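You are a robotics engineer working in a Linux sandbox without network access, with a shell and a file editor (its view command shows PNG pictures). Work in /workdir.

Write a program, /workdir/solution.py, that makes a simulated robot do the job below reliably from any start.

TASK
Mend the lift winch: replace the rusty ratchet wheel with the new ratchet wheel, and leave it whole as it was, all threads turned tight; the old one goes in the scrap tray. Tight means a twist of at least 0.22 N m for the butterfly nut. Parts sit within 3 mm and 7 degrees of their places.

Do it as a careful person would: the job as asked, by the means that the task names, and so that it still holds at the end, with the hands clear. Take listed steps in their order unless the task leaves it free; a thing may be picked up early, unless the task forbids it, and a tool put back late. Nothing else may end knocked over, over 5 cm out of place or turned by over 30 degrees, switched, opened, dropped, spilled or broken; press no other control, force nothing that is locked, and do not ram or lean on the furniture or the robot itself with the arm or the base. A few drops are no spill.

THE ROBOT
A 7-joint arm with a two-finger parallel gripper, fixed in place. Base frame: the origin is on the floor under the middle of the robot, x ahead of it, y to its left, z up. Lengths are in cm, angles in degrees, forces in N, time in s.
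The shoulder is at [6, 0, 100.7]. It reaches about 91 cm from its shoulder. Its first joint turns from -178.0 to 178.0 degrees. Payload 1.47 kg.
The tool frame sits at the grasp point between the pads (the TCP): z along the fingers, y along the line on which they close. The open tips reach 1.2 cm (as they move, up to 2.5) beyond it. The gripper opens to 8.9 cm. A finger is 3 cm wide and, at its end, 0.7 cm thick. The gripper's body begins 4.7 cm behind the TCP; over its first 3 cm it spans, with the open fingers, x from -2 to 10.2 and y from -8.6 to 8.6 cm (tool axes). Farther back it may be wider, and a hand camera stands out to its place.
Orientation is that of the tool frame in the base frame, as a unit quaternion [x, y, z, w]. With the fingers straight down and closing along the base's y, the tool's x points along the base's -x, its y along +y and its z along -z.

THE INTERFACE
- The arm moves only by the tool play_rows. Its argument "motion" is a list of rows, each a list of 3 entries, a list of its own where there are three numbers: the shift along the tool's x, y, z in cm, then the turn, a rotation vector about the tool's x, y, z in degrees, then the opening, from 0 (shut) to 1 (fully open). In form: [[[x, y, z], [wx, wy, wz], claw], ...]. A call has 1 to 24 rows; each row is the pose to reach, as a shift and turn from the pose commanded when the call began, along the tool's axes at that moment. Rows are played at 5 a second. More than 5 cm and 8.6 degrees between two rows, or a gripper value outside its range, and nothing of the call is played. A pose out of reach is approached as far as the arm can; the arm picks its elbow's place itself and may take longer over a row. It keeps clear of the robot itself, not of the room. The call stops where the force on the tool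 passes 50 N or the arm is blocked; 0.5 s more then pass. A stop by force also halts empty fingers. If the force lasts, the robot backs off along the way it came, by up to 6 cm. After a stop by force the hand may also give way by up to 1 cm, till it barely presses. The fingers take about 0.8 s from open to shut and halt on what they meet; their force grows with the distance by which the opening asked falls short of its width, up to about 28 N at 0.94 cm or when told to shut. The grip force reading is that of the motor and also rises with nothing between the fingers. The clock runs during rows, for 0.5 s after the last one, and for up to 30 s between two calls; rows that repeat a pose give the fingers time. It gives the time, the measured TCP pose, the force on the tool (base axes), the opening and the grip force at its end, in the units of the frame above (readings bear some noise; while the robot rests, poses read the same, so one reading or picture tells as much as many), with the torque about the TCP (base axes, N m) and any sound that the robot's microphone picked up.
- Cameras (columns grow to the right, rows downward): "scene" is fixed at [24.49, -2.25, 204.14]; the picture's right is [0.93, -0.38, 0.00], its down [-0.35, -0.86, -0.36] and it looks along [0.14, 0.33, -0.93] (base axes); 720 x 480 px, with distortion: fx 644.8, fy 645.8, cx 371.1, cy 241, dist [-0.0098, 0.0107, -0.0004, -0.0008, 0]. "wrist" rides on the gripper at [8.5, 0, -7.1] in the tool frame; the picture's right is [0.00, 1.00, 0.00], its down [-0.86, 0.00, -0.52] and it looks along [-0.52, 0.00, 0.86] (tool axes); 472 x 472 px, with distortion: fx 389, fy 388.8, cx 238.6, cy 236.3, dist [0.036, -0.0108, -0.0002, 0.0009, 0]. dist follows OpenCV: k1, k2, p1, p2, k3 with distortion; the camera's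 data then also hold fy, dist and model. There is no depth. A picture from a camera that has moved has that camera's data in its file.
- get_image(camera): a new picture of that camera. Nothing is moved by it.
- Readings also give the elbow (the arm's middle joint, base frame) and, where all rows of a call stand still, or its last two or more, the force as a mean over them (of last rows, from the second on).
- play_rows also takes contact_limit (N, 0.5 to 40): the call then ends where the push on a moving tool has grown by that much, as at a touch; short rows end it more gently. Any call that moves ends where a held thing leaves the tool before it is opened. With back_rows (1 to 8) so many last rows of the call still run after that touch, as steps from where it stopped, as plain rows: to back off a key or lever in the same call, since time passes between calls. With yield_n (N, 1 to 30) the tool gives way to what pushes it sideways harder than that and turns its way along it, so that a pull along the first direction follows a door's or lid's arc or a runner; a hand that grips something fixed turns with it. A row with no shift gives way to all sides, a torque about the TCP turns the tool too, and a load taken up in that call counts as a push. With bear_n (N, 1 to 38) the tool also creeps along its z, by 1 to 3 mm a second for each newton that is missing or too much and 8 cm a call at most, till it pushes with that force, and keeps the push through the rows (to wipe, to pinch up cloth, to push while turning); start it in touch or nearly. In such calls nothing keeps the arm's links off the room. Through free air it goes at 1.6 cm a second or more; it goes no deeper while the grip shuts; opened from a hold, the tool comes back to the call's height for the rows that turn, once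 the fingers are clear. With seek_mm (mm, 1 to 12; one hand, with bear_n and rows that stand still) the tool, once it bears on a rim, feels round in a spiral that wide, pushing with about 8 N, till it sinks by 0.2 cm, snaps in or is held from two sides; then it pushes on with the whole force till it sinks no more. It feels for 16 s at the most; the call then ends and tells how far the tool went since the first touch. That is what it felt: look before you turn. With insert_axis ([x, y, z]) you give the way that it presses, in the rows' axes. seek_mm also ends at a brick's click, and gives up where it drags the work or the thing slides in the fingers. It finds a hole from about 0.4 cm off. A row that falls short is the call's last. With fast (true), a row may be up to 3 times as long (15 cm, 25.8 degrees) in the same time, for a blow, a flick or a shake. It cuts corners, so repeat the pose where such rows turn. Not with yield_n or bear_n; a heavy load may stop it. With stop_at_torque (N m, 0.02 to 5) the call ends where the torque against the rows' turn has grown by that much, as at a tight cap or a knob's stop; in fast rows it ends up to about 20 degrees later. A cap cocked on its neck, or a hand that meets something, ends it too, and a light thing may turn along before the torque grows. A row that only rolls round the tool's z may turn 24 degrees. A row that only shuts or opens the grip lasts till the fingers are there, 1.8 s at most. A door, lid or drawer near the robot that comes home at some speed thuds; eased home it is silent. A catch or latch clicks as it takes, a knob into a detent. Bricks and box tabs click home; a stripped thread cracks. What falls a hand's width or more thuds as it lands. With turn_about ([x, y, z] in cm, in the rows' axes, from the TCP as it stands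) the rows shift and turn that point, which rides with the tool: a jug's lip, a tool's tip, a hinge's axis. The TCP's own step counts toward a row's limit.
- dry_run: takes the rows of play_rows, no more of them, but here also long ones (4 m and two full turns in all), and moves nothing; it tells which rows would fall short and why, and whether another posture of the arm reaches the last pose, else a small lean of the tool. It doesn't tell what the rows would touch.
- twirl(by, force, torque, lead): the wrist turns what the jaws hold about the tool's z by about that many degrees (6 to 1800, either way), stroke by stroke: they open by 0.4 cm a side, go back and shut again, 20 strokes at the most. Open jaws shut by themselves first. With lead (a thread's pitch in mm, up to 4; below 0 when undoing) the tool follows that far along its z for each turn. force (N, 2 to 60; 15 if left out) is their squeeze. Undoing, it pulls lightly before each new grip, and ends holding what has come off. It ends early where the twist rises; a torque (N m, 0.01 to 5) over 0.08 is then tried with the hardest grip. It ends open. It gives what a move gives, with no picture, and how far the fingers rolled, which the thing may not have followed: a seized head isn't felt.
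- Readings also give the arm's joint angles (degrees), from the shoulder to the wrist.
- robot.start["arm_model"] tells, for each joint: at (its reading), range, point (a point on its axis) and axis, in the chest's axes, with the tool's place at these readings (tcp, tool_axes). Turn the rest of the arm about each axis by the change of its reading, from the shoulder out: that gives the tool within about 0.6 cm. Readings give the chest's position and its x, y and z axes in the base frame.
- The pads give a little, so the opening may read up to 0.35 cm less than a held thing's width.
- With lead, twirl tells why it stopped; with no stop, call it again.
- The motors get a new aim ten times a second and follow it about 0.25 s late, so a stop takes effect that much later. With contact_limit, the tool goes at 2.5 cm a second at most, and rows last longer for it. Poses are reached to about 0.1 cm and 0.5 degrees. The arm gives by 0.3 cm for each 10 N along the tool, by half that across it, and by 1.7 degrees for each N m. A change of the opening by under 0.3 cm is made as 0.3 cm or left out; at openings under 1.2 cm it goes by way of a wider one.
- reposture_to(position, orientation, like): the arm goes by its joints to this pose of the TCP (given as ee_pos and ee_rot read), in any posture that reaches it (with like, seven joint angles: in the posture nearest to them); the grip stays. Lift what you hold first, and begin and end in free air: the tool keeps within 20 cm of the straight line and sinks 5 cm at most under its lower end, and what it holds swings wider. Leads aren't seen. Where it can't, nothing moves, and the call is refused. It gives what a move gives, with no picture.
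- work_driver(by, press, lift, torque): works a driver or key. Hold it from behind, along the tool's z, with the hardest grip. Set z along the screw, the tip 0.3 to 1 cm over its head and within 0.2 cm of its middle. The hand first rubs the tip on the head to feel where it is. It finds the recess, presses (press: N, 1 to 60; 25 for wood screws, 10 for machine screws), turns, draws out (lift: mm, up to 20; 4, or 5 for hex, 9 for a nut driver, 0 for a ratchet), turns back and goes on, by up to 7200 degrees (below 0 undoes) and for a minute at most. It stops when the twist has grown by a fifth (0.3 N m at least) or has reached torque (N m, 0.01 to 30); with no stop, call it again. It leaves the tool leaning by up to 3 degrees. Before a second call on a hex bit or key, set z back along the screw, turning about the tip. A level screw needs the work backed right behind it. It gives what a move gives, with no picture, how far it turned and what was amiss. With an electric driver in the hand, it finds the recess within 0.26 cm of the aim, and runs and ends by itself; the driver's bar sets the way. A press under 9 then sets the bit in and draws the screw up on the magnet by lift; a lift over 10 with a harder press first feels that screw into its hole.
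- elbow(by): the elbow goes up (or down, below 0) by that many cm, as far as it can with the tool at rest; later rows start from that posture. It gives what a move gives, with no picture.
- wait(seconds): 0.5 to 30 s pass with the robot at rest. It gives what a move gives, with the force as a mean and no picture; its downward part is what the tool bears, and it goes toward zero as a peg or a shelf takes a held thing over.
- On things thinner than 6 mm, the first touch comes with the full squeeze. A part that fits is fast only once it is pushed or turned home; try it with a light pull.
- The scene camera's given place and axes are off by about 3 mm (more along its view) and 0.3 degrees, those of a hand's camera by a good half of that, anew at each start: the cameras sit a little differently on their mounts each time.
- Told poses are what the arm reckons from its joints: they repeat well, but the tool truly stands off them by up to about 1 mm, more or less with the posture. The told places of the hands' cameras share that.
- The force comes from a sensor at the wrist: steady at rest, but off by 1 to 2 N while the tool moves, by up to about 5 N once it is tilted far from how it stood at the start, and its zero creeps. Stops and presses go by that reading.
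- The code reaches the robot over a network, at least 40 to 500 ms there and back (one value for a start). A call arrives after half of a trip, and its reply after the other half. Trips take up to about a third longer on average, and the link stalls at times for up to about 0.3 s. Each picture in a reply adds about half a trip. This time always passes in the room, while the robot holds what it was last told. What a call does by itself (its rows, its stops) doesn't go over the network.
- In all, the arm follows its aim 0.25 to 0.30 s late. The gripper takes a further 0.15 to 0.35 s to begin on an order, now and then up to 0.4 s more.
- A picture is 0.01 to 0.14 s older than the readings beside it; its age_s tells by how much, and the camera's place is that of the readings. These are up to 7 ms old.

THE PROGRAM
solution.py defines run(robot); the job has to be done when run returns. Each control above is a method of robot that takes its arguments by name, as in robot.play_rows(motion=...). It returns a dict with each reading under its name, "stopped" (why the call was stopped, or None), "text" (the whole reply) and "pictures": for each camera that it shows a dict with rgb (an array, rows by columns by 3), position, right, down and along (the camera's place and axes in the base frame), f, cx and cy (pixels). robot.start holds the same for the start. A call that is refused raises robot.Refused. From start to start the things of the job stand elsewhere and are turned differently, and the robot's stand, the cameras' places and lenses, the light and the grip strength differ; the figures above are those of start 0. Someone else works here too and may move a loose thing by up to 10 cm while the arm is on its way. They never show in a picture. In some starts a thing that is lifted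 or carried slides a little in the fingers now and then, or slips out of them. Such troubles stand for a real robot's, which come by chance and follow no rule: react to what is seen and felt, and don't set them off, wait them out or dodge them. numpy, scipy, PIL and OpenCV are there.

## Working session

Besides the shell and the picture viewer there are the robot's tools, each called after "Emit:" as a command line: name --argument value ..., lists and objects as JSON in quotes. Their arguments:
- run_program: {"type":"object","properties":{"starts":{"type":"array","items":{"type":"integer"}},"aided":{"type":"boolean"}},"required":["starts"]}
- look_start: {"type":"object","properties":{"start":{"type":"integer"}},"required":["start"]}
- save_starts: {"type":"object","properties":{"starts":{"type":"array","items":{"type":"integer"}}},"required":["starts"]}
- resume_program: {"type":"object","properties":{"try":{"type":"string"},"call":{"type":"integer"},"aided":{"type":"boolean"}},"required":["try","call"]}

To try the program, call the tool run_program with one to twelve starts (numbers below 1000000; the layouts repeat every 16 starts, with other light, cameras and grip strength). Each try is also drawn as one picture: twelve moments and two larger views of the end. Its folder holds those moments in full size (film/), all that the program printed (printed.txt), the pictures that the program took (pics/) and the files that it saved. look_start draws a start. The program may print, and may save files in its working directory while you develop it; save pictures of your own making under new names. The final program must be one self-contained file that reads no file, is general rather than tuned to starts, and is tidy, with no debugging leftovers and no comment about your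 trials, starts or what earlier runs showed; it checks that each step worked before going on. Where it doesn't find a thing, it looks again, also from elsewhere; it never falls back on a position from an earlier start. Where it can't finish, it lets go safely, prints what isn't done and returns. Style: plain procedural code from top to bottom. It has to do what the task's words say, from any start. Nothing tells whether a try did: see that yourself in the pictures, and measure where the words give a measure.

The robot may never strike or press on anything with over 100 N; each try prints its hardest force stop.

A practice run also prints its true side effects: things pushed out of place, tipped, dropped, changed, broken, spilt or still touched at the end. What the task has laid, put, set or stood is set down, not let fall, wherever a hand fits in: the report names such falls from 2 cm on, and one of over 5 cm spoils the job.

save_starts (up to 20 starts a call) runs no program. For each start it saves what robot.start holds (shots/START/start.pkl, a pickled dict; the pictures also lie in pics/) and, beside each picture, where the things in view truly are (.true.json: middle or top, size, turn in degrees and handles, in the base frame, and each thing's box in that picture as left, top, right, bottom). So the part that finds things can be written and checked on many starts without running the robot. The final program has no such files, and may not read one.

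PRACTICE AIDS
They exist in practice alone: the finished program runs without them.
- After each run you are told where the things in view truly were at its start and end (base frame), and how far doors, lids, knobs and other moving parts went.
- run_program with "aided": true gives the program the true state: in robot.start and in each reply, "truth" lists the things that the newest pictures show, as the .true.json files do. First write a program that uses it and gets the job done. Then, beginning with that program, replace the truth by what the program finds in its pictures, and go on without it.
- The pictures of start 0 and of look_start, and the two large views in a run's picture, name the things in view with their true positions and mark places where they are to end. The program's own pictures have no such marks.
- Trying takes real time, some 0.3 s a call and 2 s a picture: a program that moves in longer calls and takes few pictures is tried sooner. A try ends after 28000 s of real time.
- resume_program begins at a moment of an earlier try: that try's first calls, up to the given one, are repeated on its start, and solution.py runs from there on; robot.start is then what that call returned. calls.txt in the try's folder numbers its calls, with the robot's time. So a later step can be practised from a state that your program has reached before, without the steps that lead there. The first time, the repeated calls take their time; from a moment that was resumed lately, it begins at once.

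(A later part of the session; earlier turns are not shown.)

```bash
cd /workdir/dev && ls && wc -l core.py models.py find.py motion.py job.py debug.py && cat core.py
```

```text
core.py
dbg.py
debug.py
find.py
fix0.pkl
h.py
job.py
mk.py
models.py
mont.py
motion.py
old
scenes0.png
scenes1.png
scenes2.png
scenes3.png
sol.py
summ.py
t5.py
t8.py
v.png
v2.png
v3.png
  283 core.py
  141 models.py
  146 find.py
  162 motion.py
  640 job.py
   31 debug.py
 1403 total
"""Mends the lift winch: takes it apart down to the rusty ratchet wheel, scraps that, fits the new
wheel and builds the winch up again. Lengths are in cm, angles in degrees, forces in N, twists in N m."""
from types import SimpleNamespace

import cv2
import numpy as np
from scipy.spatial.transform import Rotation

X, Y, Z = np.eye(3)


# ---------------------------------------------------------------- poses
# A pose is a 4 x 4 matrix.

def spin(vector):
    return Rotation.from_rotvec(np.asarray(vector, float), degrees=True).as_matrix()


def pose(place=(0, 0, 0), yaw=0.0, pitch=0.0, roll=0.0):
    out = np.eye(4)
    out[:3, :3] = spin(yaw * Z) @ spin(pitch * Y) @ spin(roll * X)
    out[:3, 3] = place
    return out


def hand(place, heading=0.0, pitch=0.0):
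    """The tool pose with the fingers down and the camera's side toward the heading."""
    return pose(place, heading, pitch, 180)


def raised(frame, by):
    return pose(by * Z) @ frame


def inv(frame):
    return np.linalg.inv(frame)


def at(frame, points):
    return np.asarray(points, float) @ frame[:3, :3].T + frame[:3, 3]


def nudged(frame, step):
    """The pose shifted by step[:3] and turned about its own origin by step[3:] (outer axes)."""
    out = frame.copy()
    out[:3, :3] = spin(step[3:]) @ frame[:3, :3]
    out[:3, 3] += step[:3]
    return out


def yaw_of(frame):
    return np.degrees(np.arctan2(frame[1, 0], frame[0, 0]))


def lean_of(frame):
    return np.degrees(np.arccos(np.clip(frame[2, 2], -1, 1)))


def apart(a, b):
    """The distance and the angle between two poses."""
    return np.linalg.norm(a[:3, 3] - b[:3, 3]), np.degrees(Rotation.from_matrix(a[:3, :3].T @ b[:3, :3]).magnitude())


def unit(vectors):
    return vectors / np.maximum(np.linalg.norm(vectors, axis=-1, keepdims=True), 1e-9)


def wrap(angle, period=360.0):
    return (angle + period / 2) % period - period / 2


# ---------------------------------------------------------------- shapes
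# A shape has edge points with their directions, convex solids that hide things, and round posts
# whose outlines depend on the view.

def join(*shapes):
    return {'points': np.vstack([s['points'] for s in shapes]),
            'along': np.vstack([s['along'] for s in shapes]),
            'solids': [x for s in shapes for x in s['solids']],
            'posts': [x for s in shapes for x in s['posts']]}


def wire(corners, step=0.25, closed=True):
    corners = np.asarray(corners, float)
    points, along = [np.zeros((0, 3))], [np.zeros((0, 3))]
    for a, b in zip(corners if closed else corners[:-1], np.roll(corners, -1, axis=0)):
        length = np.linalg.norm(b - a)
        n = max(1, round(length / step))
        points.append(a + np.outer((np.arange(n) + 0.5) / n, b - a))
        along.append(np.tile((b - a) / length, (n, 1)))
    return {'points': np.vstack(points), 'along': np.vstack(along), 'solids': [], 'posts': []}


def level(outline, z):
    return np.column_stack([outline, np.full(len(outline), z)])


def oblong(x0, x1, y0, y1):
    return np.array([[x0, y0], [x1, y0], [x1, y1], [x0, y1]], float)


def circle(x, y, radius, n=24):
    angle = (np.arange(n) + 0.5) * 2 * np.pi / n
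    return np.column_stack([x + radius * np.cos(angle), y + radius * np.sin(angle)])


def solid(outline, z0, z1):
    """A convex upright prism (outline anticlockwise) that only hides; it adds no edges."""
    side = np.roll(outline, -1, axis=0) - outline
    normals = np.column_stack([side[:, 1], -side[:, 0]]) / np.linalg.norm(side, axis=1)[:, None]
    planes = np.vstack([np.column_stack([level(normals, 0), -np.sum(normals * outline, axis=1)]),
                        [0, 0, 1, -z1], [0, 0, -1, z0]])
    return dict(wire([]), solids=[planes])


def prism(outline, z0, z1, step=0.25):
    return join(solid(outline, z0, z1), wire(level(outline, z1), step), wire(level(outline, z0), step))


def post(x, y, radius, z0, z1, n=24, foot=True):
    outline = circle(x, y, radius, n)
    rims = [wire(level(outline, z), 9) for z in ([z0, z1] if foot else [z1])]
    sides = dict(wire([]), posts=[(np.array([x, y, z0], float), np.array([x, y, z1], float), radius)])
    return join(solid(outline, z0, z1), sides, *rims)


def moved(shape, frame):
    return {'points': at(frame, shape['points']), 'along': shape['along'] @ frame[:3, :3].T,
            'solids': [planes @ inv(frame) for planes in shape['solids']],
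            'posts': [(at(frame, a), at(frame, b), radius) for a, b, radius in shape['posts']]}


def hidden(points, eye, solids, skin=0.04):
    out = np.zeros(len(points), bool)
    for planes in solids:
        height = points @ planes[:, :3].T + planes[:, 3] + skin
        rate = (eye - points) @ planes[:, :3].T
        cross = -height / np.where(np.abs(rate) < 1e-9, 1e-9, rate)
        enter = np.where(rate <= -1e-9, cross, 0).max(axis=1)
        leave = np.where(rate > -1e-9, cross, 1).min(axis=1)
        out |= np.maximum(enter, 0) < np.minimum(leave, 1)
    return out


def visible_edges(shape, eye):
    """The shape's edge points that show from an eye, and their directions."""
    lines = [shape]
    for a, b, radius in shape['posts']:
        axis = unit(b - a)
        out = eye - a - axis * (axis @ (eye - a))
        near = radius / max(np.linalg.norm(out), 1e-9)
        for side in (-1, 1) if near < 0.5 else ():
            offset = radius * (near * unit(out) + side * np.sqrt(1 - near ** 2) * np.cross(axis, unit(out)))
            lines.append(wire([a + offset, b + offset], 0.2, closed=False))
    points, along = (np.vstack([line[key] for line in lines]) for key in ('points', 'along'))
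    keep = (np.abs(np.sum(along * unit(eye - points), axis=1)) < 0.96) & ~hidden(points, eye, shape['solids'])
    return points[keep], along[keep]


def fingers(opening):
    """The gripper in the tool frame, a little oversize, as something that hides."""
    half, tip = opening / 2, tip_depth(opening)
    parts = []
    for side in (-1, 1):
        for width, thick, z0, z1 in ((1.62, 0.85, tip - 2.0, tip + 0.12), (1.7, 1.5, tip - 4.2, tip - 1.55),
                                     (2.0, 2.6, tip - 9.0, tip - 3.5)):
            y0, y1 = sorted([side * (half - 0.1), side * (half + thick)])
            parts.append(solid(oblong(-width, width, y0, y1), z0, z1))
    return join(*parts)


def tip_depth(opening):
    """How far the finger tips reach beyond the TCP."""
    return float(np.interp(opening, [0, 0.8, 1.8, 2.7, 3.6, 4.4, 5.3, 7.1, 8.9],
                           [2.45, 2.5, 2.52, 2.51, 2.45, 2.38, 2.25, 1.85, 1.24]))


# ---------------------------------------------------------------- pictures

def make_view(picture, fix=np.eye(4), screen=()):
    camera = pose(picture['position'])
    axes = np.column_stack([picture['right'], picture['down'], picture['along']])
    camera[:3, :3] = Rotation.from_matrix(axes).as_matrix()
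    rgb = np.asarray(picture['rgb'], np.float32)
    return {'told': camera, 'camera': camera @ fix, 'screen': list(screen),
            'focal': np.array([picture['f'], picture.get('fy', picture['f'])]),
            'centre': np.array([picture['cx'], picture['cy']]),
            'dist': np.array(picture.get('dist', np.zeros(5)), float),
            'rgb': cv2.GaussianBlur(rgb, (0, 0), 0.8)}


def project(view, points, camera=None):
    local = at(inv(view['camera'] if camera is None else camera), points)
    depth = np.maximum(local[..., 2], 0.5)
    x, y = np.clip(local[..., 0] / depth, -1.5, 1.5), np.clip(local[..., 1] / depth, -1.5, 1.5)
    k1, k2, p1, p2, k3 = view['dist']
    r2 = x * x + y * y
    gain = 1 + r2 * (k1 + r2 * (k2 + r2 * k3))
    bent = np.stack([x * gain + 2 * p1 * x * y + p2 * (r2 + 2 * x * x),
                     y * gain + p1 * (r2 + 2 * y * y) + 2 * p2 * x * y], axis=-1)
    return bent * view['focal'] + view['centre']


def seen_from(view, frame):
    """The same view, told in the coordinates of another frame."""
    return dict(view, camera=inv(frame) @ view['camera'], screen=[planes @ frame for planes in view['screen']])


def in_frame(view, pixels, margin=3):
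    rows, columns = view['rgb'].shape[:2]
    return np.all((pixels > margin) & (pixels < np.array([columns, rows]) - 1 - margin), axis=-1)


def sample(image, pixels):
    pixels = np.asarray(pixels, np.float32)
    return cv2.remap(image, pixels[..., 0], pixels[..., 1], cv2.INTER_LINEAR, borderMode=cv2.BORDER_REPLICATE)


def edges_in_view(view, shape, frame, cover=()):
    """The shape's edge points that the view can show: own coordinates, pixels and pixel normals."""
    points, along = visible_edges(shape, at(inv(frame), view['camera'][:3, 3]))
    world = at(frame, points)
    pixels = project(view, world)
    tangent = project(view, at(frame, points + 0.05 * along)) - pixels
    keep = in_frame(view, pixels) & ~hidden(world, view['camera'][:3, 3], view['screen'] + list(cover))
    return points[keep], pixels[keep], unit(tangent[keep] @ [[0, 1], [-1, 0]])


def match_edges(view, pixels, normals, reach):
    """For each expected edge point: how far along its normal the picture's edge lies, and its strength."""
    offsets = np.arange(-reach - 1.5, reach + 1.51, 0.5)
    tangent = np.column_stack([normals[:, 1], -normals[:, 0]])
    profile = sum(sample(view['rgb'], pixels[:, None] + offsets[:, None] * normals[:, None] + k * tangent[:, None])
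                  for k in (-1.2, 0, 1.2)) / 3
    slope = np.linalg.norm(profile[:, 2:] - profile[:, :-2], axis=2)
    slope /= 0.6 + profile.mean(axis=(1, 2))[:, None] / 250
    before, middle, after = slope[:, :-2], slope[:, 1:-1], slope[:, 2:]
    offsets = offsets[2:-2]
    worth = np.sqrt(middle) * ((middle >= before) & (middle > after)) * np.exp(-(offsets / reach) ** 2)
    rows, best = np.arange(len(pixels)), worth.argmax(axis=1)
    a, b, c = before[rows, best], middle[rows, best], after[rows, best]
    shift = offsets[best] + 0.25 * np.clip((c - a) / np.maximum(2 * b - a - c, 1e-6), -1, 1)
    return shift, np.where(worth[rows, best] > 0, np.clip((b - 2.0) / 6.0, 0, 1), 0)


def fit(views, shape, frame, slack, reaches=(6, 4, 2.5, 1.5), cover=(), camera_slack=None):
    """Pulls a shape's pose onto the edges in the views.

    slack says how far each of the pose's six values may be off (0 holds it). With camera_slack the
    camera's place on its mount is fitted too, and the views are updated. Gives the pose and the share
    of the visible edge points that lie on an edge of the picture."""
    slack = np.concatenate([slack, np.zeros(6) if camera_slack is None else camera_slack]).astype(float)
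    free = np.flatnonzero(slack)
    cameras = [view['camera'] for view in views]
    values = np.zeros(12)

    def misses(values, found):
        body, mount = nudged(frame, values[:6]), nudged(np.eye(4), values[6:])
        return np.concatenate([np.sum((project(views[k], at(body, points), cameras[k] @ mount) - goals) * normals, 1)
                               for k, points, goals, normals, _ in found])

    for reach in reaches:
        found = []
        for k, view in enumerate(views):
            points, pixels, normals = edges_in_view(view, shape, nudged(frame, values[:6]), cover)
            if len(points) >= 8:
                shift, strength = match_edges(view, pixels, normals, reach)
                found.append((k, points, pixels + shift[:, None] * normals, normals, strength))
        if not found:
            return frame, 0.0
        strength = np.concatenate([f[4] for f in found])
        miss = misses(values, found)
        slopes = np.column_stack([(misses(values + 0.01 * np.eye(12)[i], found) - miss) / 0.01 for i in free])
        prior = np.diag((2.0 / slack[free]) ** 2)
        step = np.zeros(len(free))
        for width in np.geomspace(reach, max(0.2 * reach, 0.4), 8):
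            weight = strength / (1 + ((miss + slopes @ step) / width) ** 2) ** 2
            step = -np.linalg.solve(slopes.T @ (weight[:, None] * slopes) + prior,
                                    slopes.T @ (weight * miss) + prior @ values[free])
        values[free] += step
        for view, camera in zip(views, cameras):
            view['camera'] = camera @ nudged(np.eye(4), values[6:])
    return nudged(frame, values[:6]), float(np.mean(strength * (np.abs(misses(values, found)) < 1.0)))
```

```bash
cd /workdir/dev && cat models.py && cat find.py
```

```text
# ---------------------------------------------------------------- the winch and its parts
# The winch's frame lies on the table under the spindle, with x toward the guard's stud.
# A part's frame lies at the bottom of its bore (for the guard: under its large hole).

DIRECTIONS = np.array([spin(137.5 * k * Z) @ [np.sqrt(1 - z * z), 0, z] for k, z in enumerate(np.linspace(-0.99, 0.99, 80))])


def base_shape():
    shapes = [prism(oblong(-8.5, 8.5, -5.98, 5.98), 0, 0.45), prism(oblong(-6.2, 6.6, -4.17, 4.17), 3.56, 3.98),
              solid(oblong(-5.8, 6.0, -3.9, 3.9), 0.4, 3.7), wire(level(oblong(-3.04, 3.04, -5.75, -4.3), 0.45)),
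              solid(oblong(-0.6, 0.6, -0.6, 0.6), 4, 8.6), wire(level(oblong(-0.5, 0.5, -0.5, 0.5), 8.8)),
              post(0, 0, 0.31, 8.6, 9.97, 12, False), post(4.6, 0, 0.31, 4, 7.03, 12, False)]
    for x in (-7.45, 7.45):
        for y in (-4.84, 4.84):
            shapes += [wire(level(circle(x, y, 0.96), 0.65), 9), solid(circle(x, y, 0.8, 8), 0.4, 1.15)]
    return join(*shapes)


def wheel_shape():
    angle = np.radians(np.repeat(np.arange(12) * 30.0, 2) + np.tile([0, 1.6], 12))
    teeth = np.tile([2.426, 1.965], 12)[:, None] * np.column_stack([np.cos(angle), np.sin(angle)])
    shapes = [solid(np.array([[0, 0], teeth[k - 1], teeth[k]]), 0, 0.82) for k in range(0, 24, 2)]
    shapes += [wire(level(teeth, z), 0.25) for z in (0, 0.82)]
    shapes += [wire(level(oblong(-0.625, 0.625, -0.625, 0.625), z), 0.1) for z in (0, 2.2)]
    return join(solid(teeth[1::2], 0, 0.82), post(0, 0, 1.19, 0.82, 2.2), *shapes)


def guard_shape():
    top = oblong(-3, 6.2, -2.9, 2.9)
    shapes = [wire(level(top, 1.9)), solid(top, 1.6, 1.9)]
    shapes += [wire(level(hole, z), 9) for hole in (circle(0, 0, 1.28), circle(4.6, 0, 0.478, 12)) for z in (1.6, 1.9)]
    for y in (-2.9, 2.9):
        shapes += [solid(oblong(-3, 6.2, *sorted([y, 0.9 * y])), 0, 1.9),
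                   wire([[-3, y, 1.9], [-3, y, 0], [6.2, y, 0], [6.2, y, 1.9]], closed=False)]
    return join(*shapes)


def crank_shape():
    bore = [wire(level(oblong(-0.63, 0.63, -0.63, 0.63), z), 0.2) for z in (0, 2.62)]
    return join(post(0, 0, 1.46, 0, 2.62), prism(oblong(-10.46, -1.0, -0.88, 0.88), 2.14, 2.56), *bore,
                post(-9.47, 0, 1.12, 3.3, 5.8, foot=False), solid(circle(-9.47, 0, 1.0, 12), 2.56, 6.5))


def nut_shape():
    outline = np.array([[0.81, 0.06], [1.84, 1.22], [1.78, 1.86], [1.64, 2.08], [1.02, 1.96], [0.6, 1.0]])
    ribs = [wire([[x, z, -0.19], [x, z, 0.19]], 0.12, closed=False) for x, z in outline[[1, 3, 4]]]
    wing = moved(join(prism(outline, -0.19, 0.19, 0.15), *ribs), pose(roll=90))
    bore = [wire(level(circle(0, 0, 0.49, 16), z), 9) for z in (0, 1.07)]
    return join(wing, moved(wing, pose(yaw=180)), post(0, 0, 0.83, 0, 1.07), *bore)


def tray_shape():
    rims = [wire(level(oblong(-x, x, -y, y), 2.8)) for x, y in ((6.48, 4.99), (6.25, 4.76))]
    walls = [moved(solid(oblong(*wall), 0, 2.8), pose(yaw=yaw)) for yaw in (0, 180)
             for wall in ((6.25, 6.48, -4.99, 4.99), (-6.48, 6.48, 4.76, 4.99))]
    return join(solid(oblong(-6.3, 6.3, -4.8, 4.8), 0, 0.4), *rims, *walls)


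def sights(shape, middle, gap):
    """What a shape shows toward each of the DIRECTIONS: 48 edge points, the same a little farther
    along their edges, and 24 points that lie a gap outside its outline."""
    out = []
    for direction in DIRECTIONS:
        eye = middle + 30 * direction
        points, along = visible_edges(shape, eye)
        across = gap * unit(np.cross(along, direction))
        beside = np.vstack([points + across, points - across])
        beside = beside[~hidden(2 * beside - eye, eye, shape['solids'], -0.5 * gap)]
        out.append(np.vstack([some[np.linspace(0, len(some) - 1, n).astype(int)]
                              for some, n in ((points, 48), (points + 0.1 * along, 48), (beside, 24))]))
    return np.array(out)


def thing(name, shape, spots, period, tip=0.0, **facts):
    """spots: (colour, points that show it); period: the turn after which it looks the same; tip: its pitch
    when it stands on the table. A part also has its seat on the winch and the height over it at which it
    enters, its grips (tool poses) and its width in them, and pinches (middle, closing direction, width)
    by which it can be taken when it lies askew."""
    spots = [(colour, np.asarray(points, float)) for colour, points in spots]
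    body = np.vstack([shape['points'], *(points for _, points in spots)])
    middle = spots[0][1].mean(axis=0)
    size = np.linalg.norm(body - body.mean(axis=0), axis=1).max()
    facts = dict(frame=None, mounted=False, threaded=False, round=False, width=0.0) | facts
    return SimpleNamespace(name=name, shape=shape, spots=spots, period=period, body=body, middle=middle, size=size,
                           upright=pose(pitch=tip), sights=sights(shape, middle, 0.25 + 0.05 * size), **facts)


def resting(thing, frame):
    """The pose, turned like the frame, in which a thing lies on the level z = 0 with its middle over the origin."""
    return pose(-np.append(at(frame, thing.middle)[:2], at(frame, thing.body)[:, 2].min())) @ frame


def make_wheel(name, colour):
    body = np.vstack([level(circle(0, 0, 1.6, 12), 0.6), level(circle(0, 0, 0.95, 6), 1.8)])
    grips = [pose(yaw=heading) @ pose([0, 0, 1.0 + 1.5 * np.sin(np.radians(lean))], pitch=-lean) @ hand([0, 0, 2.51])
             for lean in (0, 12, 24) for heading in range(0, 360, 15)]
    pinches = [([0, 0, z], spin(angle * Z) @ X, width) for z, width in ((0.41, 4.8), (1.7, 2.38)) for angle in range(0, 180, 15)]
    return thing(name, wheel_shape(), [(colour, body)], 90, seat=pose([0, 0, 4]), entry=4.8, grips=grips, width=2.33,
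                 pinches=pinches + [([0, 0, 1.1], Z, 2.2)], round=True)


def make_guard():
    top = [[x, y, 1.75] for x in (-2.5, -1, 1, 2.5, 4, 5.7) for y in (-2.4, -1.6, 1.6, 2.4)]
    pinches = [([x, 0, 0.95], Y, 5.81) for x in (1.6, -1, 4.2)] + [([1.6, y, 0.95], Z, 1.9) for y in (-2, 2)]
    return thing('ratchet guard', guard_shape(), [('yellow', top)], 360, seat=pose([0, 0, 4]), entry=1.5,
                 grips=[hand([1.6, 0, 2.45]), hand([1.6, 0, 2.45], 180)], width=5.81, pinches=pinches)


def make_crank():
    handle = [[-9.47 + x, y, z] for x, y in circle(0, 0, 0.7, 4) for z in (3.5, 5, 6.4)]
    steel = np.vstack([level(circle(0, 0, 1.1, 6), 1.8), [[x, 0, 2.35] for x in range(-7, -1)]])
    pinches = [([-9.47, 0, 4.9], X, 2.24), ([-4.3, 0, 2.35], Y, 1.8), ([-4.3, 0, 2.35], Z, 0.42), ([0, 0, 1.2], X, 2.92)]
    return thing('crank', crank_shape(), [('red', handle), ('dark', steel)], 360, tip=-12.8, seat=pose([0, 0, 6.2]), entry=2.6,
                 grips=[hand([-3.9, 0, 3.72]), hand([-3.9, 0, 3.72], 180)], width=1.8, pinches=pinches)


def make_nut(name, seat):
    body = np.vstack([level(circle(0, 0, 0.65, 6), 0.9), [[x, 0, abs(x) + 0.15] for x in (-1.6, -1.3, -1, 1, 1.3, 1.6)]])
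    pinches = [([0, 0, 1.45], X, 3.66), ([0, 0, 1.04], Z, 2.08), ([0, 0, 0.53], Y, 1.66)]
    return thing(name, nut_shape(), [('yellow', body)], 180, seat=pose(seat), entry=1.15,
                 grips=[hand([0, 0, 3.7]), hand([0, 0, 3.7], 180)], width=0.41, pinches=pinches, threaded=True)


def make_tray():
    floor = [[x, y, 0.3] for x in (-5.8, -3, 3, 5.8) for y in (-4.3, 0, 4.3)]
    rim = [[x, y, 2.6] for x in (-6, 0, 6) for y in (-4.7, 4.7)]
    return thing('scrap tray', tray_shape(), [('red', floor + rim)], 180,
                 grips=[hand([0, 0, 9], heading) for heading in range(0, 360, 30)])


def make_winch(parts):
    """The whole winch, with the given parts on their seats."""
    guard = [[x, y, 5.9] for x in (-2, 0, 2, 4, 5.7) for y in (-2.3, 2.3)]
    plate = [[x, y, 0.45] for x in (-5.5, -4, 4, 5.5) for y in (-5.3, 5.3)] + \
            [[x, y, 0.45] for x in (-7.8, 7.8) for y in (-3, -1.5, 1.5, 3)] + \
            [[x, y, 4] for x in (-5.3, -2, 2, 5) for y in (-3.6, 3.6)]
    handle = [[-9.47, 0, z] for z in (10, 11, 12)]
    shape = join(base_shape(), *(moved(part.shape, part.seat) for part in parts))
    return thing('winch', shape, [('yellow', guard), ('blue', plate), ('red', handle)], 360)


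# ---------------------------------------------------------------- finding things in pictures

def tints(view):
    """How red, how yellow and how bright each pixel is."""
    light = np.log(cv2.GaussianBlur(view['rgb'], (0, 0), 0.7) + 4)
    return np.dstack([light[..., 0] - light[..., 1], light[..., 1] - light[..., 2], light[..., 1]])


def paint(view, table_tint):
    """Sorts the pixels into colours, judged against the table's tint."""
    red, yellow, bright = np.moveaxis(tints(view) - table_tint, -1, 0)
    warm = red + yellow
    masks = {'table': (np.abs(warm) < 0.12) & (np.abs(red - yellow) < 0.12) & (bright < 0.45),
             'yellow': (yellow > 0.17) & (red < 0.3), 'red': (red > 0.33) & (yellow < 0.1),
             'rust': (red > 0.12) & (red < 0.36) & (np.abs(yellow - 0.09) < 0.13),
             'blue': warm < -0.27, 'grey': (warm < -0.12) & (warm > -0.45) & (bright > -0.7),
             'dark': (warm < -0.14) & (warm > -0.55), 'paper': (bright > 0.4) & (warm < 0),
             'shade': (warm < 0) & (warm > -0.27) & (bright < -0.1)}
    view['colours'] = {name: np.pad(mask[1:-1, 1:-1], 1).astype(np.float32) for name, mask in masks.items()}


def indices(view, pixels):
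    return tuple(np.clip(np.round(pixels[..., k]), 0, view['rgb'].shape[1 - k] - 1).astype(int) for k in (1, 0))


def shows(view, colour, points):
    """For each point, whether the picture has that colour there."""
    return view['colours'][colour][indices(view, project(view, points))]


def clues(view, thing, known):
    """Layers that speak for a thing: two for the direction of edges, one where its outline can't end, and
    one for each of its colours. What the known things (shape, pose, colour) explain counts less."""
    lines, alike = np.zeros((2, *view['rgb'].shape[:2]), np.float32)
    for shape, frame, colour in known:
        lines[indices(view, edges_in_view(view, shape, frame)[1])] = 1
        if colour == thing.spots[0][0]:
            cv2.fillConvexPoly(alike, cv2.convexHull(project(view, at(frame, shape['points'])).astype(np.int32)), 1)
    down, right = np.gradient(view['rgb'] / (0.6 + view['rgb'].mean(axis=2, keepdims=True) / 250), axis=(0, 1))
    grain = np.dstack([(down ** 2 - right ** 2).sum(axis=2), -2 * (down * right).sum(axis=2)])
    strength = np.clip((np.linalg.norm(grain, axis=2) ** 0.5 - 2) / 6, 0, 1) * (1 - 0.7 * cv2.dilate(lines, np.ones((5, 5))))
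    colours = [view['colours'][colour] for colour, _ in thing.spots]
    alike = cv2.dilate(alike, np.ones((5, 5)))
    return np.dstack([unit(grain) * strength[..., None], np.max(colours, axis=0) * (1 - alike),
                      *(mask * (1 - 0.25 * alike) for mask in colours)]).astype(np.float32)


def likeness(view, layers, thing, frames):
    """For each of many poses: how well the thing's edges and how well its colours agree with the clues."""
    turns, places = frames[:, :3, :3], frames[:, None, :3, 3]
    eyes = ((view['camera'][:3, 3] - places) @ turns)[:, 0] - thing.middle
    spots = np.vstack([points for _, points in thing.spots])
    cloud = np.hstack([thing.sights[(eyes @ DIRECTIONS.T).argmax(axis=1)], np.tile(spots, (len(frames), 1, 1))])
    pixels = project(view, cloud @ turns.transpose(0, 2, 1) + places)
    seen = layers[indices(view, pixels)] * in_frame(view, pixels)[..., None]
    x, y = np.moveaxis(unit(pixels[:, 48:96] - pixels[:, :48]), -1, 0)
    own = np.repeat(3 + np.arange(len(thing.spots)), [len(points) for _, points in thing.spots])
    return ((seen[:, :48, 0] * (x * x - y * y) + seen[:, :48, 1] * 2 * x * y).mean(axis=1),
            seen[:, 120 + np.arange(len(spots)), own].mean(axis=1) - 0.6 * seen[:, 96:120, 2].mean(axis=1))


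def shaken(thing, frames, steps):
    """The poses, each shifted and turned about the thing's centre by its step."""
    out, centre = frames.copy(), thing.body.mean(axis=0)
    out[:, :3, :3] = Rotation.from_rotvec(steps[:, 3:]).as_matrix() @ frames[:, :3, :3]
    out[:, :3, 3] += steps[:, :3] + (frames - out)[:, :3, :3] @ centre
    return out


def search(views, thing, guesses, slack, known=()):
    """Improves many guessed poses at once, from coarse to fine. Gives the best one and its merit (0 to 1)."""
    if not len(guesses):
        return None, 0.0
    random = np.random.default_rng(0)
    sharp = [clues(view, thing, known) for view in views]
    scale = (np.array(slack) > 0) / np.repeat([1, 0.6 * thing.size], 3)
    frames, spread = guesses, 0.2 + 0.1 * thing.size
    for chains in (240, 120, 60, 30):
        layers = []
        for view, image in zip(views, sharp):
            blur = 0.4 * spread * view['focal'][0] / np.median(np.linalg.norm(frames[:, :3, 3] - view['camera'][:3, 3], axis=1))
            layers.append(cv2.GaussianBlur(image, (0, 0), blur))
            layers[-1][..., :2] *= 1 + blur / 4

        def score(poses):
            return np.concatenate([sum(sum(likeness(view, image, thing, some)) for view, image in zip(views, layers))
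                                   for some in np.array_split(poses, 1 + len(poses) // 1000)])

        frames = frames[np.argsort(-score(frames))[:chains]]
        for _ in range(max(np.count_nonzero(slack) - 1, 2)):
            steps = random.normal(0, spread, (len(frames), 16, 6)) * scale * np.linspace(0, 1, 16)[:, None]
            trials = shaken(thing, np.repeat(frames, 16, axis=0), steps.reshape(-1, 6))
            frames = trials[16 * np.arange(len(frames)) + score(trials).reshape(-1, 16).argmax(axis=1)]
        spread *= 0.6
    distinct = []
    for frame in frames[np.argsort(-score(frames))]:
        if all(apart(frame, other)[0] > 0.3 or apart(frame, other)[1] > 10 for other in distinct):
            distinct.append(frame)
    best = max((refine(views, thing, frame, slack, known) for frame in distinct[:5]), key=merit_of)
    twins = [refine(views, thing, best[0] @ pose(yaw=turn), slack, known) for turn in (30, 60) if thing.round]
    return max([best] + twins, key=merit_of)


def merit_of(found):
    return found[1]


def refine(views, thing, guess, slack, known=()):
    """A thing's pose near a guess, with a merit that counts both its edges and its colours."""
    views = [view for view in views if in_frame(view, project(view, at(guess, thing.middle)))]
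    if not views:
        return guess, 0.0
    cover = [planes for shape, frame, _ in known for planes in moved(shape, frame)['solids']]
    frame, edges = fit(views, thing.shape, guess, slack, (5, 3.5, 2.5, 1.5), cover)
    colour = np.mean([likeness(view, clues(view, thing, known), thing, frame[None])[1] for view in views])
    return frame, float(np.sqrt(edges * max(colour, 0)))


def lattice(xs, ys, zs):
    return np.stack(np.meshgrid(xs, ys, zs, indexing='ij'), axis=-1).reshape(-1, 3).astype(float)


def scattered(thing, places, turns, count):
    """Random poses that have the thing's middle at one of the places, and one of the turns plus any yaw."""
    if not len(places):
        return []
    random = np.random.default_rng(0)
    frames = np.tile(np.eye(4), (count, 1, 1))
    frames[:, :3, :3] = spin(np.outer(random.uniform(0, 360, count), Z)) @ random.choice(turns, count)
    frames[:, :3, 3] = random.choice(places, count) - frames[:, :3, :3] @ thing.middle
    return frames


def search_upright(views, thing, places, slack, known=()):
    """Searches for a thing that stands upright on one of the places."""
    places = places + at(resting(thing, thing.upright), thing.middle)
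    places = places[np.any([shows(view, thing.spots[0][0], places) > 0 for view in views], axis=0)]
    return search(views, thing, scattered(thing, places, [thing.upright[:3, :3]], 8000), slack, known)


def spot_winch(view, winch, heights):
    """The winch's pose in a view, on a table at one of the heights, with its merit."""
    paint(view, np.median(tints(view).reshape(-1, 3), axis=0))
    return search_upright([view], winch, lattice(range(-90, 90), range(-90, 90), heights), [2, 2, 3, 0, 0, 8])
```

```bash
cd /workdir/dev && cat motion.py && cat debug.py mk.py
```

```text
# ---------------------------------------------------------------- moving the hand
# The job holds the robot, its last reading, the pose and opening last asked for (aim, opening),
# the part in the hand (load) and all that has been found so far.

WIDEST = 8.88
SHOULDER = np.array([6.0, 0.0, 100.7])


class Trouble(Exception):
    """A step can't be finished."""


class Lost(Exception):
    """A part isn't where it should be, and has to be found and fetched anew."""


def bearing(frame):
    return np.degrees(np.arctan2(frame[1, 3] - SHOULDER[1], frame[0, 3] - SHOULDER[0]))


def overreach(tool):
    """How far the wrist would lie beyond what the arm reaches with ease."""
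    wrist = at(inv(tool), SHOULDER) + 24.7 * Z
    return np.hypot(wrist[2], np.linalg.norm(wrist[:2]) - 7.6) - 64.2


def in_reach(tool):
    return pose(-1.15 * max(overreach(tool), 0) * spin(bearing(tool) * Z) @ X) @ tool


def tool_now(job):
    tool = pose(job.reading['ee_pos'])
    tool[:3, :3] = Rotation.from_quat(job.reading['ee_rot']).as_matrix()
    return tool


def way(job, start, goal, step=4.5):
    """Poses from start to goal. The wrist goes round the way that keeps it off its limits."""
    a, b = (np.append(f[:3, 3], Rotation.from_matrix(f[:3, :3]).as_euler('ZYX', degrees=True)) for f in (start, goal))
    change = np.append(b[:3] - a[:3], wrap(b[3:] - a[3:]))
    if abs(change[3]) > 20:
        unwound = bearing(start) - job.reading['joint angles'][6]
        change[3] = bearing(goal) + wrap(b[3] - bearing(goal)) - unwound - wrap(a[3] - unwound)
    n = int(np.ceil(max(np.linalg.norm(change[:3]) / step, np.abs(change[3:]).sum() / 8, 1e-6)))
    return [pose(v[:3], *v[3:]) for v in np.linspace(a, a + change, n + 1)[1:]]


def play(job, rows, **options):
    """Plays rows of (tool pose, opening) and tells whether they were stopped."""
    stopped = False
    while rows and not stopped:
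        batch, rows, motion = rows[:24], rows[24:], []
        for goal, opening in batch:
            step = inv(job.aim) @ goal
            motion.append([step[:3, 3].round(4).tolist(),
                           Rotation.from_matrix(step[:3, :3]).as_rotvec(degrees=True).round(4).tolist(),
                           float(np.clip(opening / WIDEST, 0, 1))])
        job.reading = job.robot.play_rows(motion=motion, **options)
        job.aim, job.opening = batch[-1]
        stopped = bool(job.reading['stopped'])
        if stopped or apart(job.aim, tool_now(job))[0] > 0.6:
            job.aim = tool_now(job)
        #DBG log_play(job, motion, options)
        if job.load and job.reading['opening'] < 0.55 * job.load.width:
            part, job.load = job.load, None
            part.frame, part.last_seen = None, job.aim @ part.held
            raise Lost(f'the {part.name} slipped out of the fingers')
    return stopped


def rest(job):
    """Stands still for a moment; gives the force and the torque."""
    play(job, [(job.aim, job.opening)] * 3)
    return np.array(job.reading['wrist_force']), np.array(job.reading['torque'])


def set_opening(job, opening):
    play(job, [(job.aim, opening)])
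    return job.reading['opening']


def glide(job, poses, opening=None):
    """Moves through free air, and keeps the aim in step with where the arm arrives."""
    if play(job, [(tool, job.opening if opening is None else opening) for tool in poses]):
        rest(job)
        raise Trouble('the arm was stopped on its way')
    job.aim = pose(0.3 * (tool_now(job) - job.aim)[:3, 3]) @ job.aim


def creep(job, goal, limit, step=0.25):
    """Moves slowly in a straight line and tells whether a touch of limit N stopped it."""
    start = job.aim
    stopped = play(job, [(tool, job.opening) for tool in way(job, start, goal, step)], contact_limit=limit)
    if stopped:
        line = (goal - start)[:3, 3]
        on_line = pose(line * (line @ (job.aim - goal)[:3, 3]) / max(line @ line, 1e-9)) @ goal
        if apart(on_line, job.aim)[0] < 0.2:
            job.aim = on_line
    return stopped


def raise_elbow(job):
    """Brings the elbow back up; turns of the wrist let it wander."""
    job.reading = job.robot.elbow(by=15)
    job.aim = pose(0.5 * (tool_now(job) - job.aim)[:3, 3]) @ job.aim


def hand_boxes(opening):
    """The hand as boxes in the tool frame: (lowest corner, highest corner)."""
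    half, tip = opening / 2, tip_depth(opening)
    return [([-1.6, -half - 0.9, -5], [1.6, half + 0.9, tip]), ([-1.7, -half - 1.5, -5], [1.7, half + 1.5, tip - 1.5]),
            ([-2, -half - 2.8, -5], [2, half + 2.8, tip - 3.4]), ([-2.2, -half - 4.3, -12], [2.2, half + 4.3, tip - 4.9]),
            ([0, -2.6, -30], [10.8, 2.6, -4.6]), ([-7.5, -6, -40], [5, 6, -7.7])]


def load_box(part):
    points = at(part.held, outline(part))
    return points.min(axis=0) - 0.3, points.max(axis=0) + [0.3, 0.3, 1.0]


def outline(thing):
    return np.vstack([thing.shape['points'], *(points for _, points in thing.spots)])


def obstacles(job, but=None):
    things = [t for t in job.things if t.frame is not None and t is not but and t is not job.load]
    return np.vstack([job.card, at(job.winch, job.base['points']), *(at(t.frame, outline(t)) for t in things)])


def clearance(points, tool, boxes):
    local = at(inv(tool), points)
    return min(np.linalg.norm(np.maximum(np.maximum(low - local, local - high), 0), axis=1).min() for low, high in boxes)


def travel(job, goal, opening=None):
    """Takes the hand up, across and down to the goal, high enough to clear all that is known."""
    opening = job.opening if opening is None else opening
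    boxes = hand_boxes(max(opening, job.reading['opening'])) + ([load_box(job.load)] if job.load else [])
    points = obstacles(job)
    for height in job.winch[2, 3] + np.arange(10, 36):
        start, end = (in_reach(raised(tool, max(height - tool[2, 3], 0))) for tool in (job.aim, goal))
        if min(clearance(points, tool, boxes) for tool in [start] + way(job, start, end, 1.5)) > 1.5:
            break
    step = 1.8 if job.load else 4.5
    if start[2, 3] > job.aim[2, 3] + 0.3:
        glide(job, way(job, job.aim, start, 0.8 * step))
    down = [end] + way(job, end, goal, 0.8 * step) if end[2, 3] > goal[2, 3] + 0.3 else way(job, end, goal)
    glide(job, way(job, job.aim, end, step) + down, opening)


def handiest(job, tools, opening, but=None):
    """Which of the tool poses leaves the most room, within reach and with little turning or leaning."""
    points, boxes = obstacles(job, but), hand_boxes(opening)

    def cost(tool):
        turn = wrap(yaw_of(tool) - bearing(tool))
        return (-10 * min(clearance(points, tool, boxes), 2.5) + 40 * max(overreach(tool), 0)
                + 0.02 * abs(turn - wrap(yaw_of(job.aim) - bearing(job.aim))) + 0.4 * max(abs(turn) - 140, 0)
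                + 0.4 * (180 - lean_of(tool)))
    return int(np.argmin([cost(tool) for tool in tools]))


import pickle, sys, traceback
np.set_printoptions(precision=2, suppress=True, linewidth=200)
COUNT=[0]
def brief(job):
    r=job.reading
    return f"t={r['time']} p={r['ee_pos']} yaw={yaw_of(tool_now(job)):.1f} F={r['wrist_force']} T={r['torque']} op={r['opening']} j={np.round(r['joint angles']).astype(int).tolist()}".replace(', ',',')
def show(fr):
    if fr is None: return 'None'
    return f"{np.round(fr[:3,3],2)} ypr {np.round(Rotation.from_matrix(fr[:3,:3]).as_euler('ZYX',degrees=True),1)}"
def truth_of(job,part):
    key={'crank':'crank','ratchet guard':'guard','new wheel':'new','rusty wheel':'rusty','scrap tray':'tray'}.get(part.name,'nut')
    return [(t.get('centre'), t['yaw'], t.get('tilt')) for t in job.reading.get('truth', []) if key in t['name']] or ''
def log_play(job,motion,options):
    r=job.reading
    extra=[l for l in r['text'].split('\n') if not l.split(':')[0] in ('time','ee_pos','ee_rot','wrist_force','torque','opening','grip_force','joint angles','elbow','chest position','chest axes') and not l.startswith('joints allow') and not l.startswith('truth')]
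    with open('plays.txt','a') as f:
        f.write(f"{len(motion)} {options} {brief(job)} err={(tool_now(job)-job.aim)[:3,3].round(2)} load={job.load.name if job.load else None} {extra}\n")
    for l in extra:
        if 'force on the tool changed' not in l and 'torque grew' not in l and 'mean' not in l: print('   !!', r['time'], l[:200])
def log_look(job,picture):
    COUNT[0]+=1
    state={k:v for k,v in job.reading.items() if k!='pictures'}
    know=dict(winch=job.winch,fix=job.fix,tint=job.tint,table=job.table,card=job.card,load=job.load.name if job.load else None,things={t.name:dict(frame=t.frame,mounted=t.mounted,held=getattr(t,'held',None)) for t in job.things})
    pickle.dump(dict(pictures={'wrist':picture},state=state,know=know),open(f'v{COUNT[0]:02d}.pkl','wb'))
    cv2.imwrite(f'v{COUNT[0]:02d}.jpg',picture['rgb'][:,:,::-1],[1,92])
    print(f'   [v{COUNT[0]:02d}] t={job.reading["time"]}')
def log_map(job,name,card):
    im=np.dstack([card*200,job.table*160,card*200]).astype(np.uint8).transpose(1,0,2)[::-1]
    cv2.imwrite(name+'.png',cv2.resize(im,None,fx=3,fy=3,interpolation=cv2.INTER_NEAREST))
import sys,re
final='final' in sys.argv
extra=[a for a in sys.argv[1:] if a.endswith('.py')]
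s=''.join(open('/workdir/dev/'+f).read() for f in ['core.py','models.py','find.py','motion.py','job.py'])
if final: s=re.sub(r'(?m)^ *#DBG.*\n','',s)
else: s=s.replace('#DBG ','')+''.join(open('/workdir/dev/'+f).read() for f in ['debug.py']+extra)
open('/workdir/solution.py','w').write(s)
open('/workdir/dev/sol.py','w').write(s)
```

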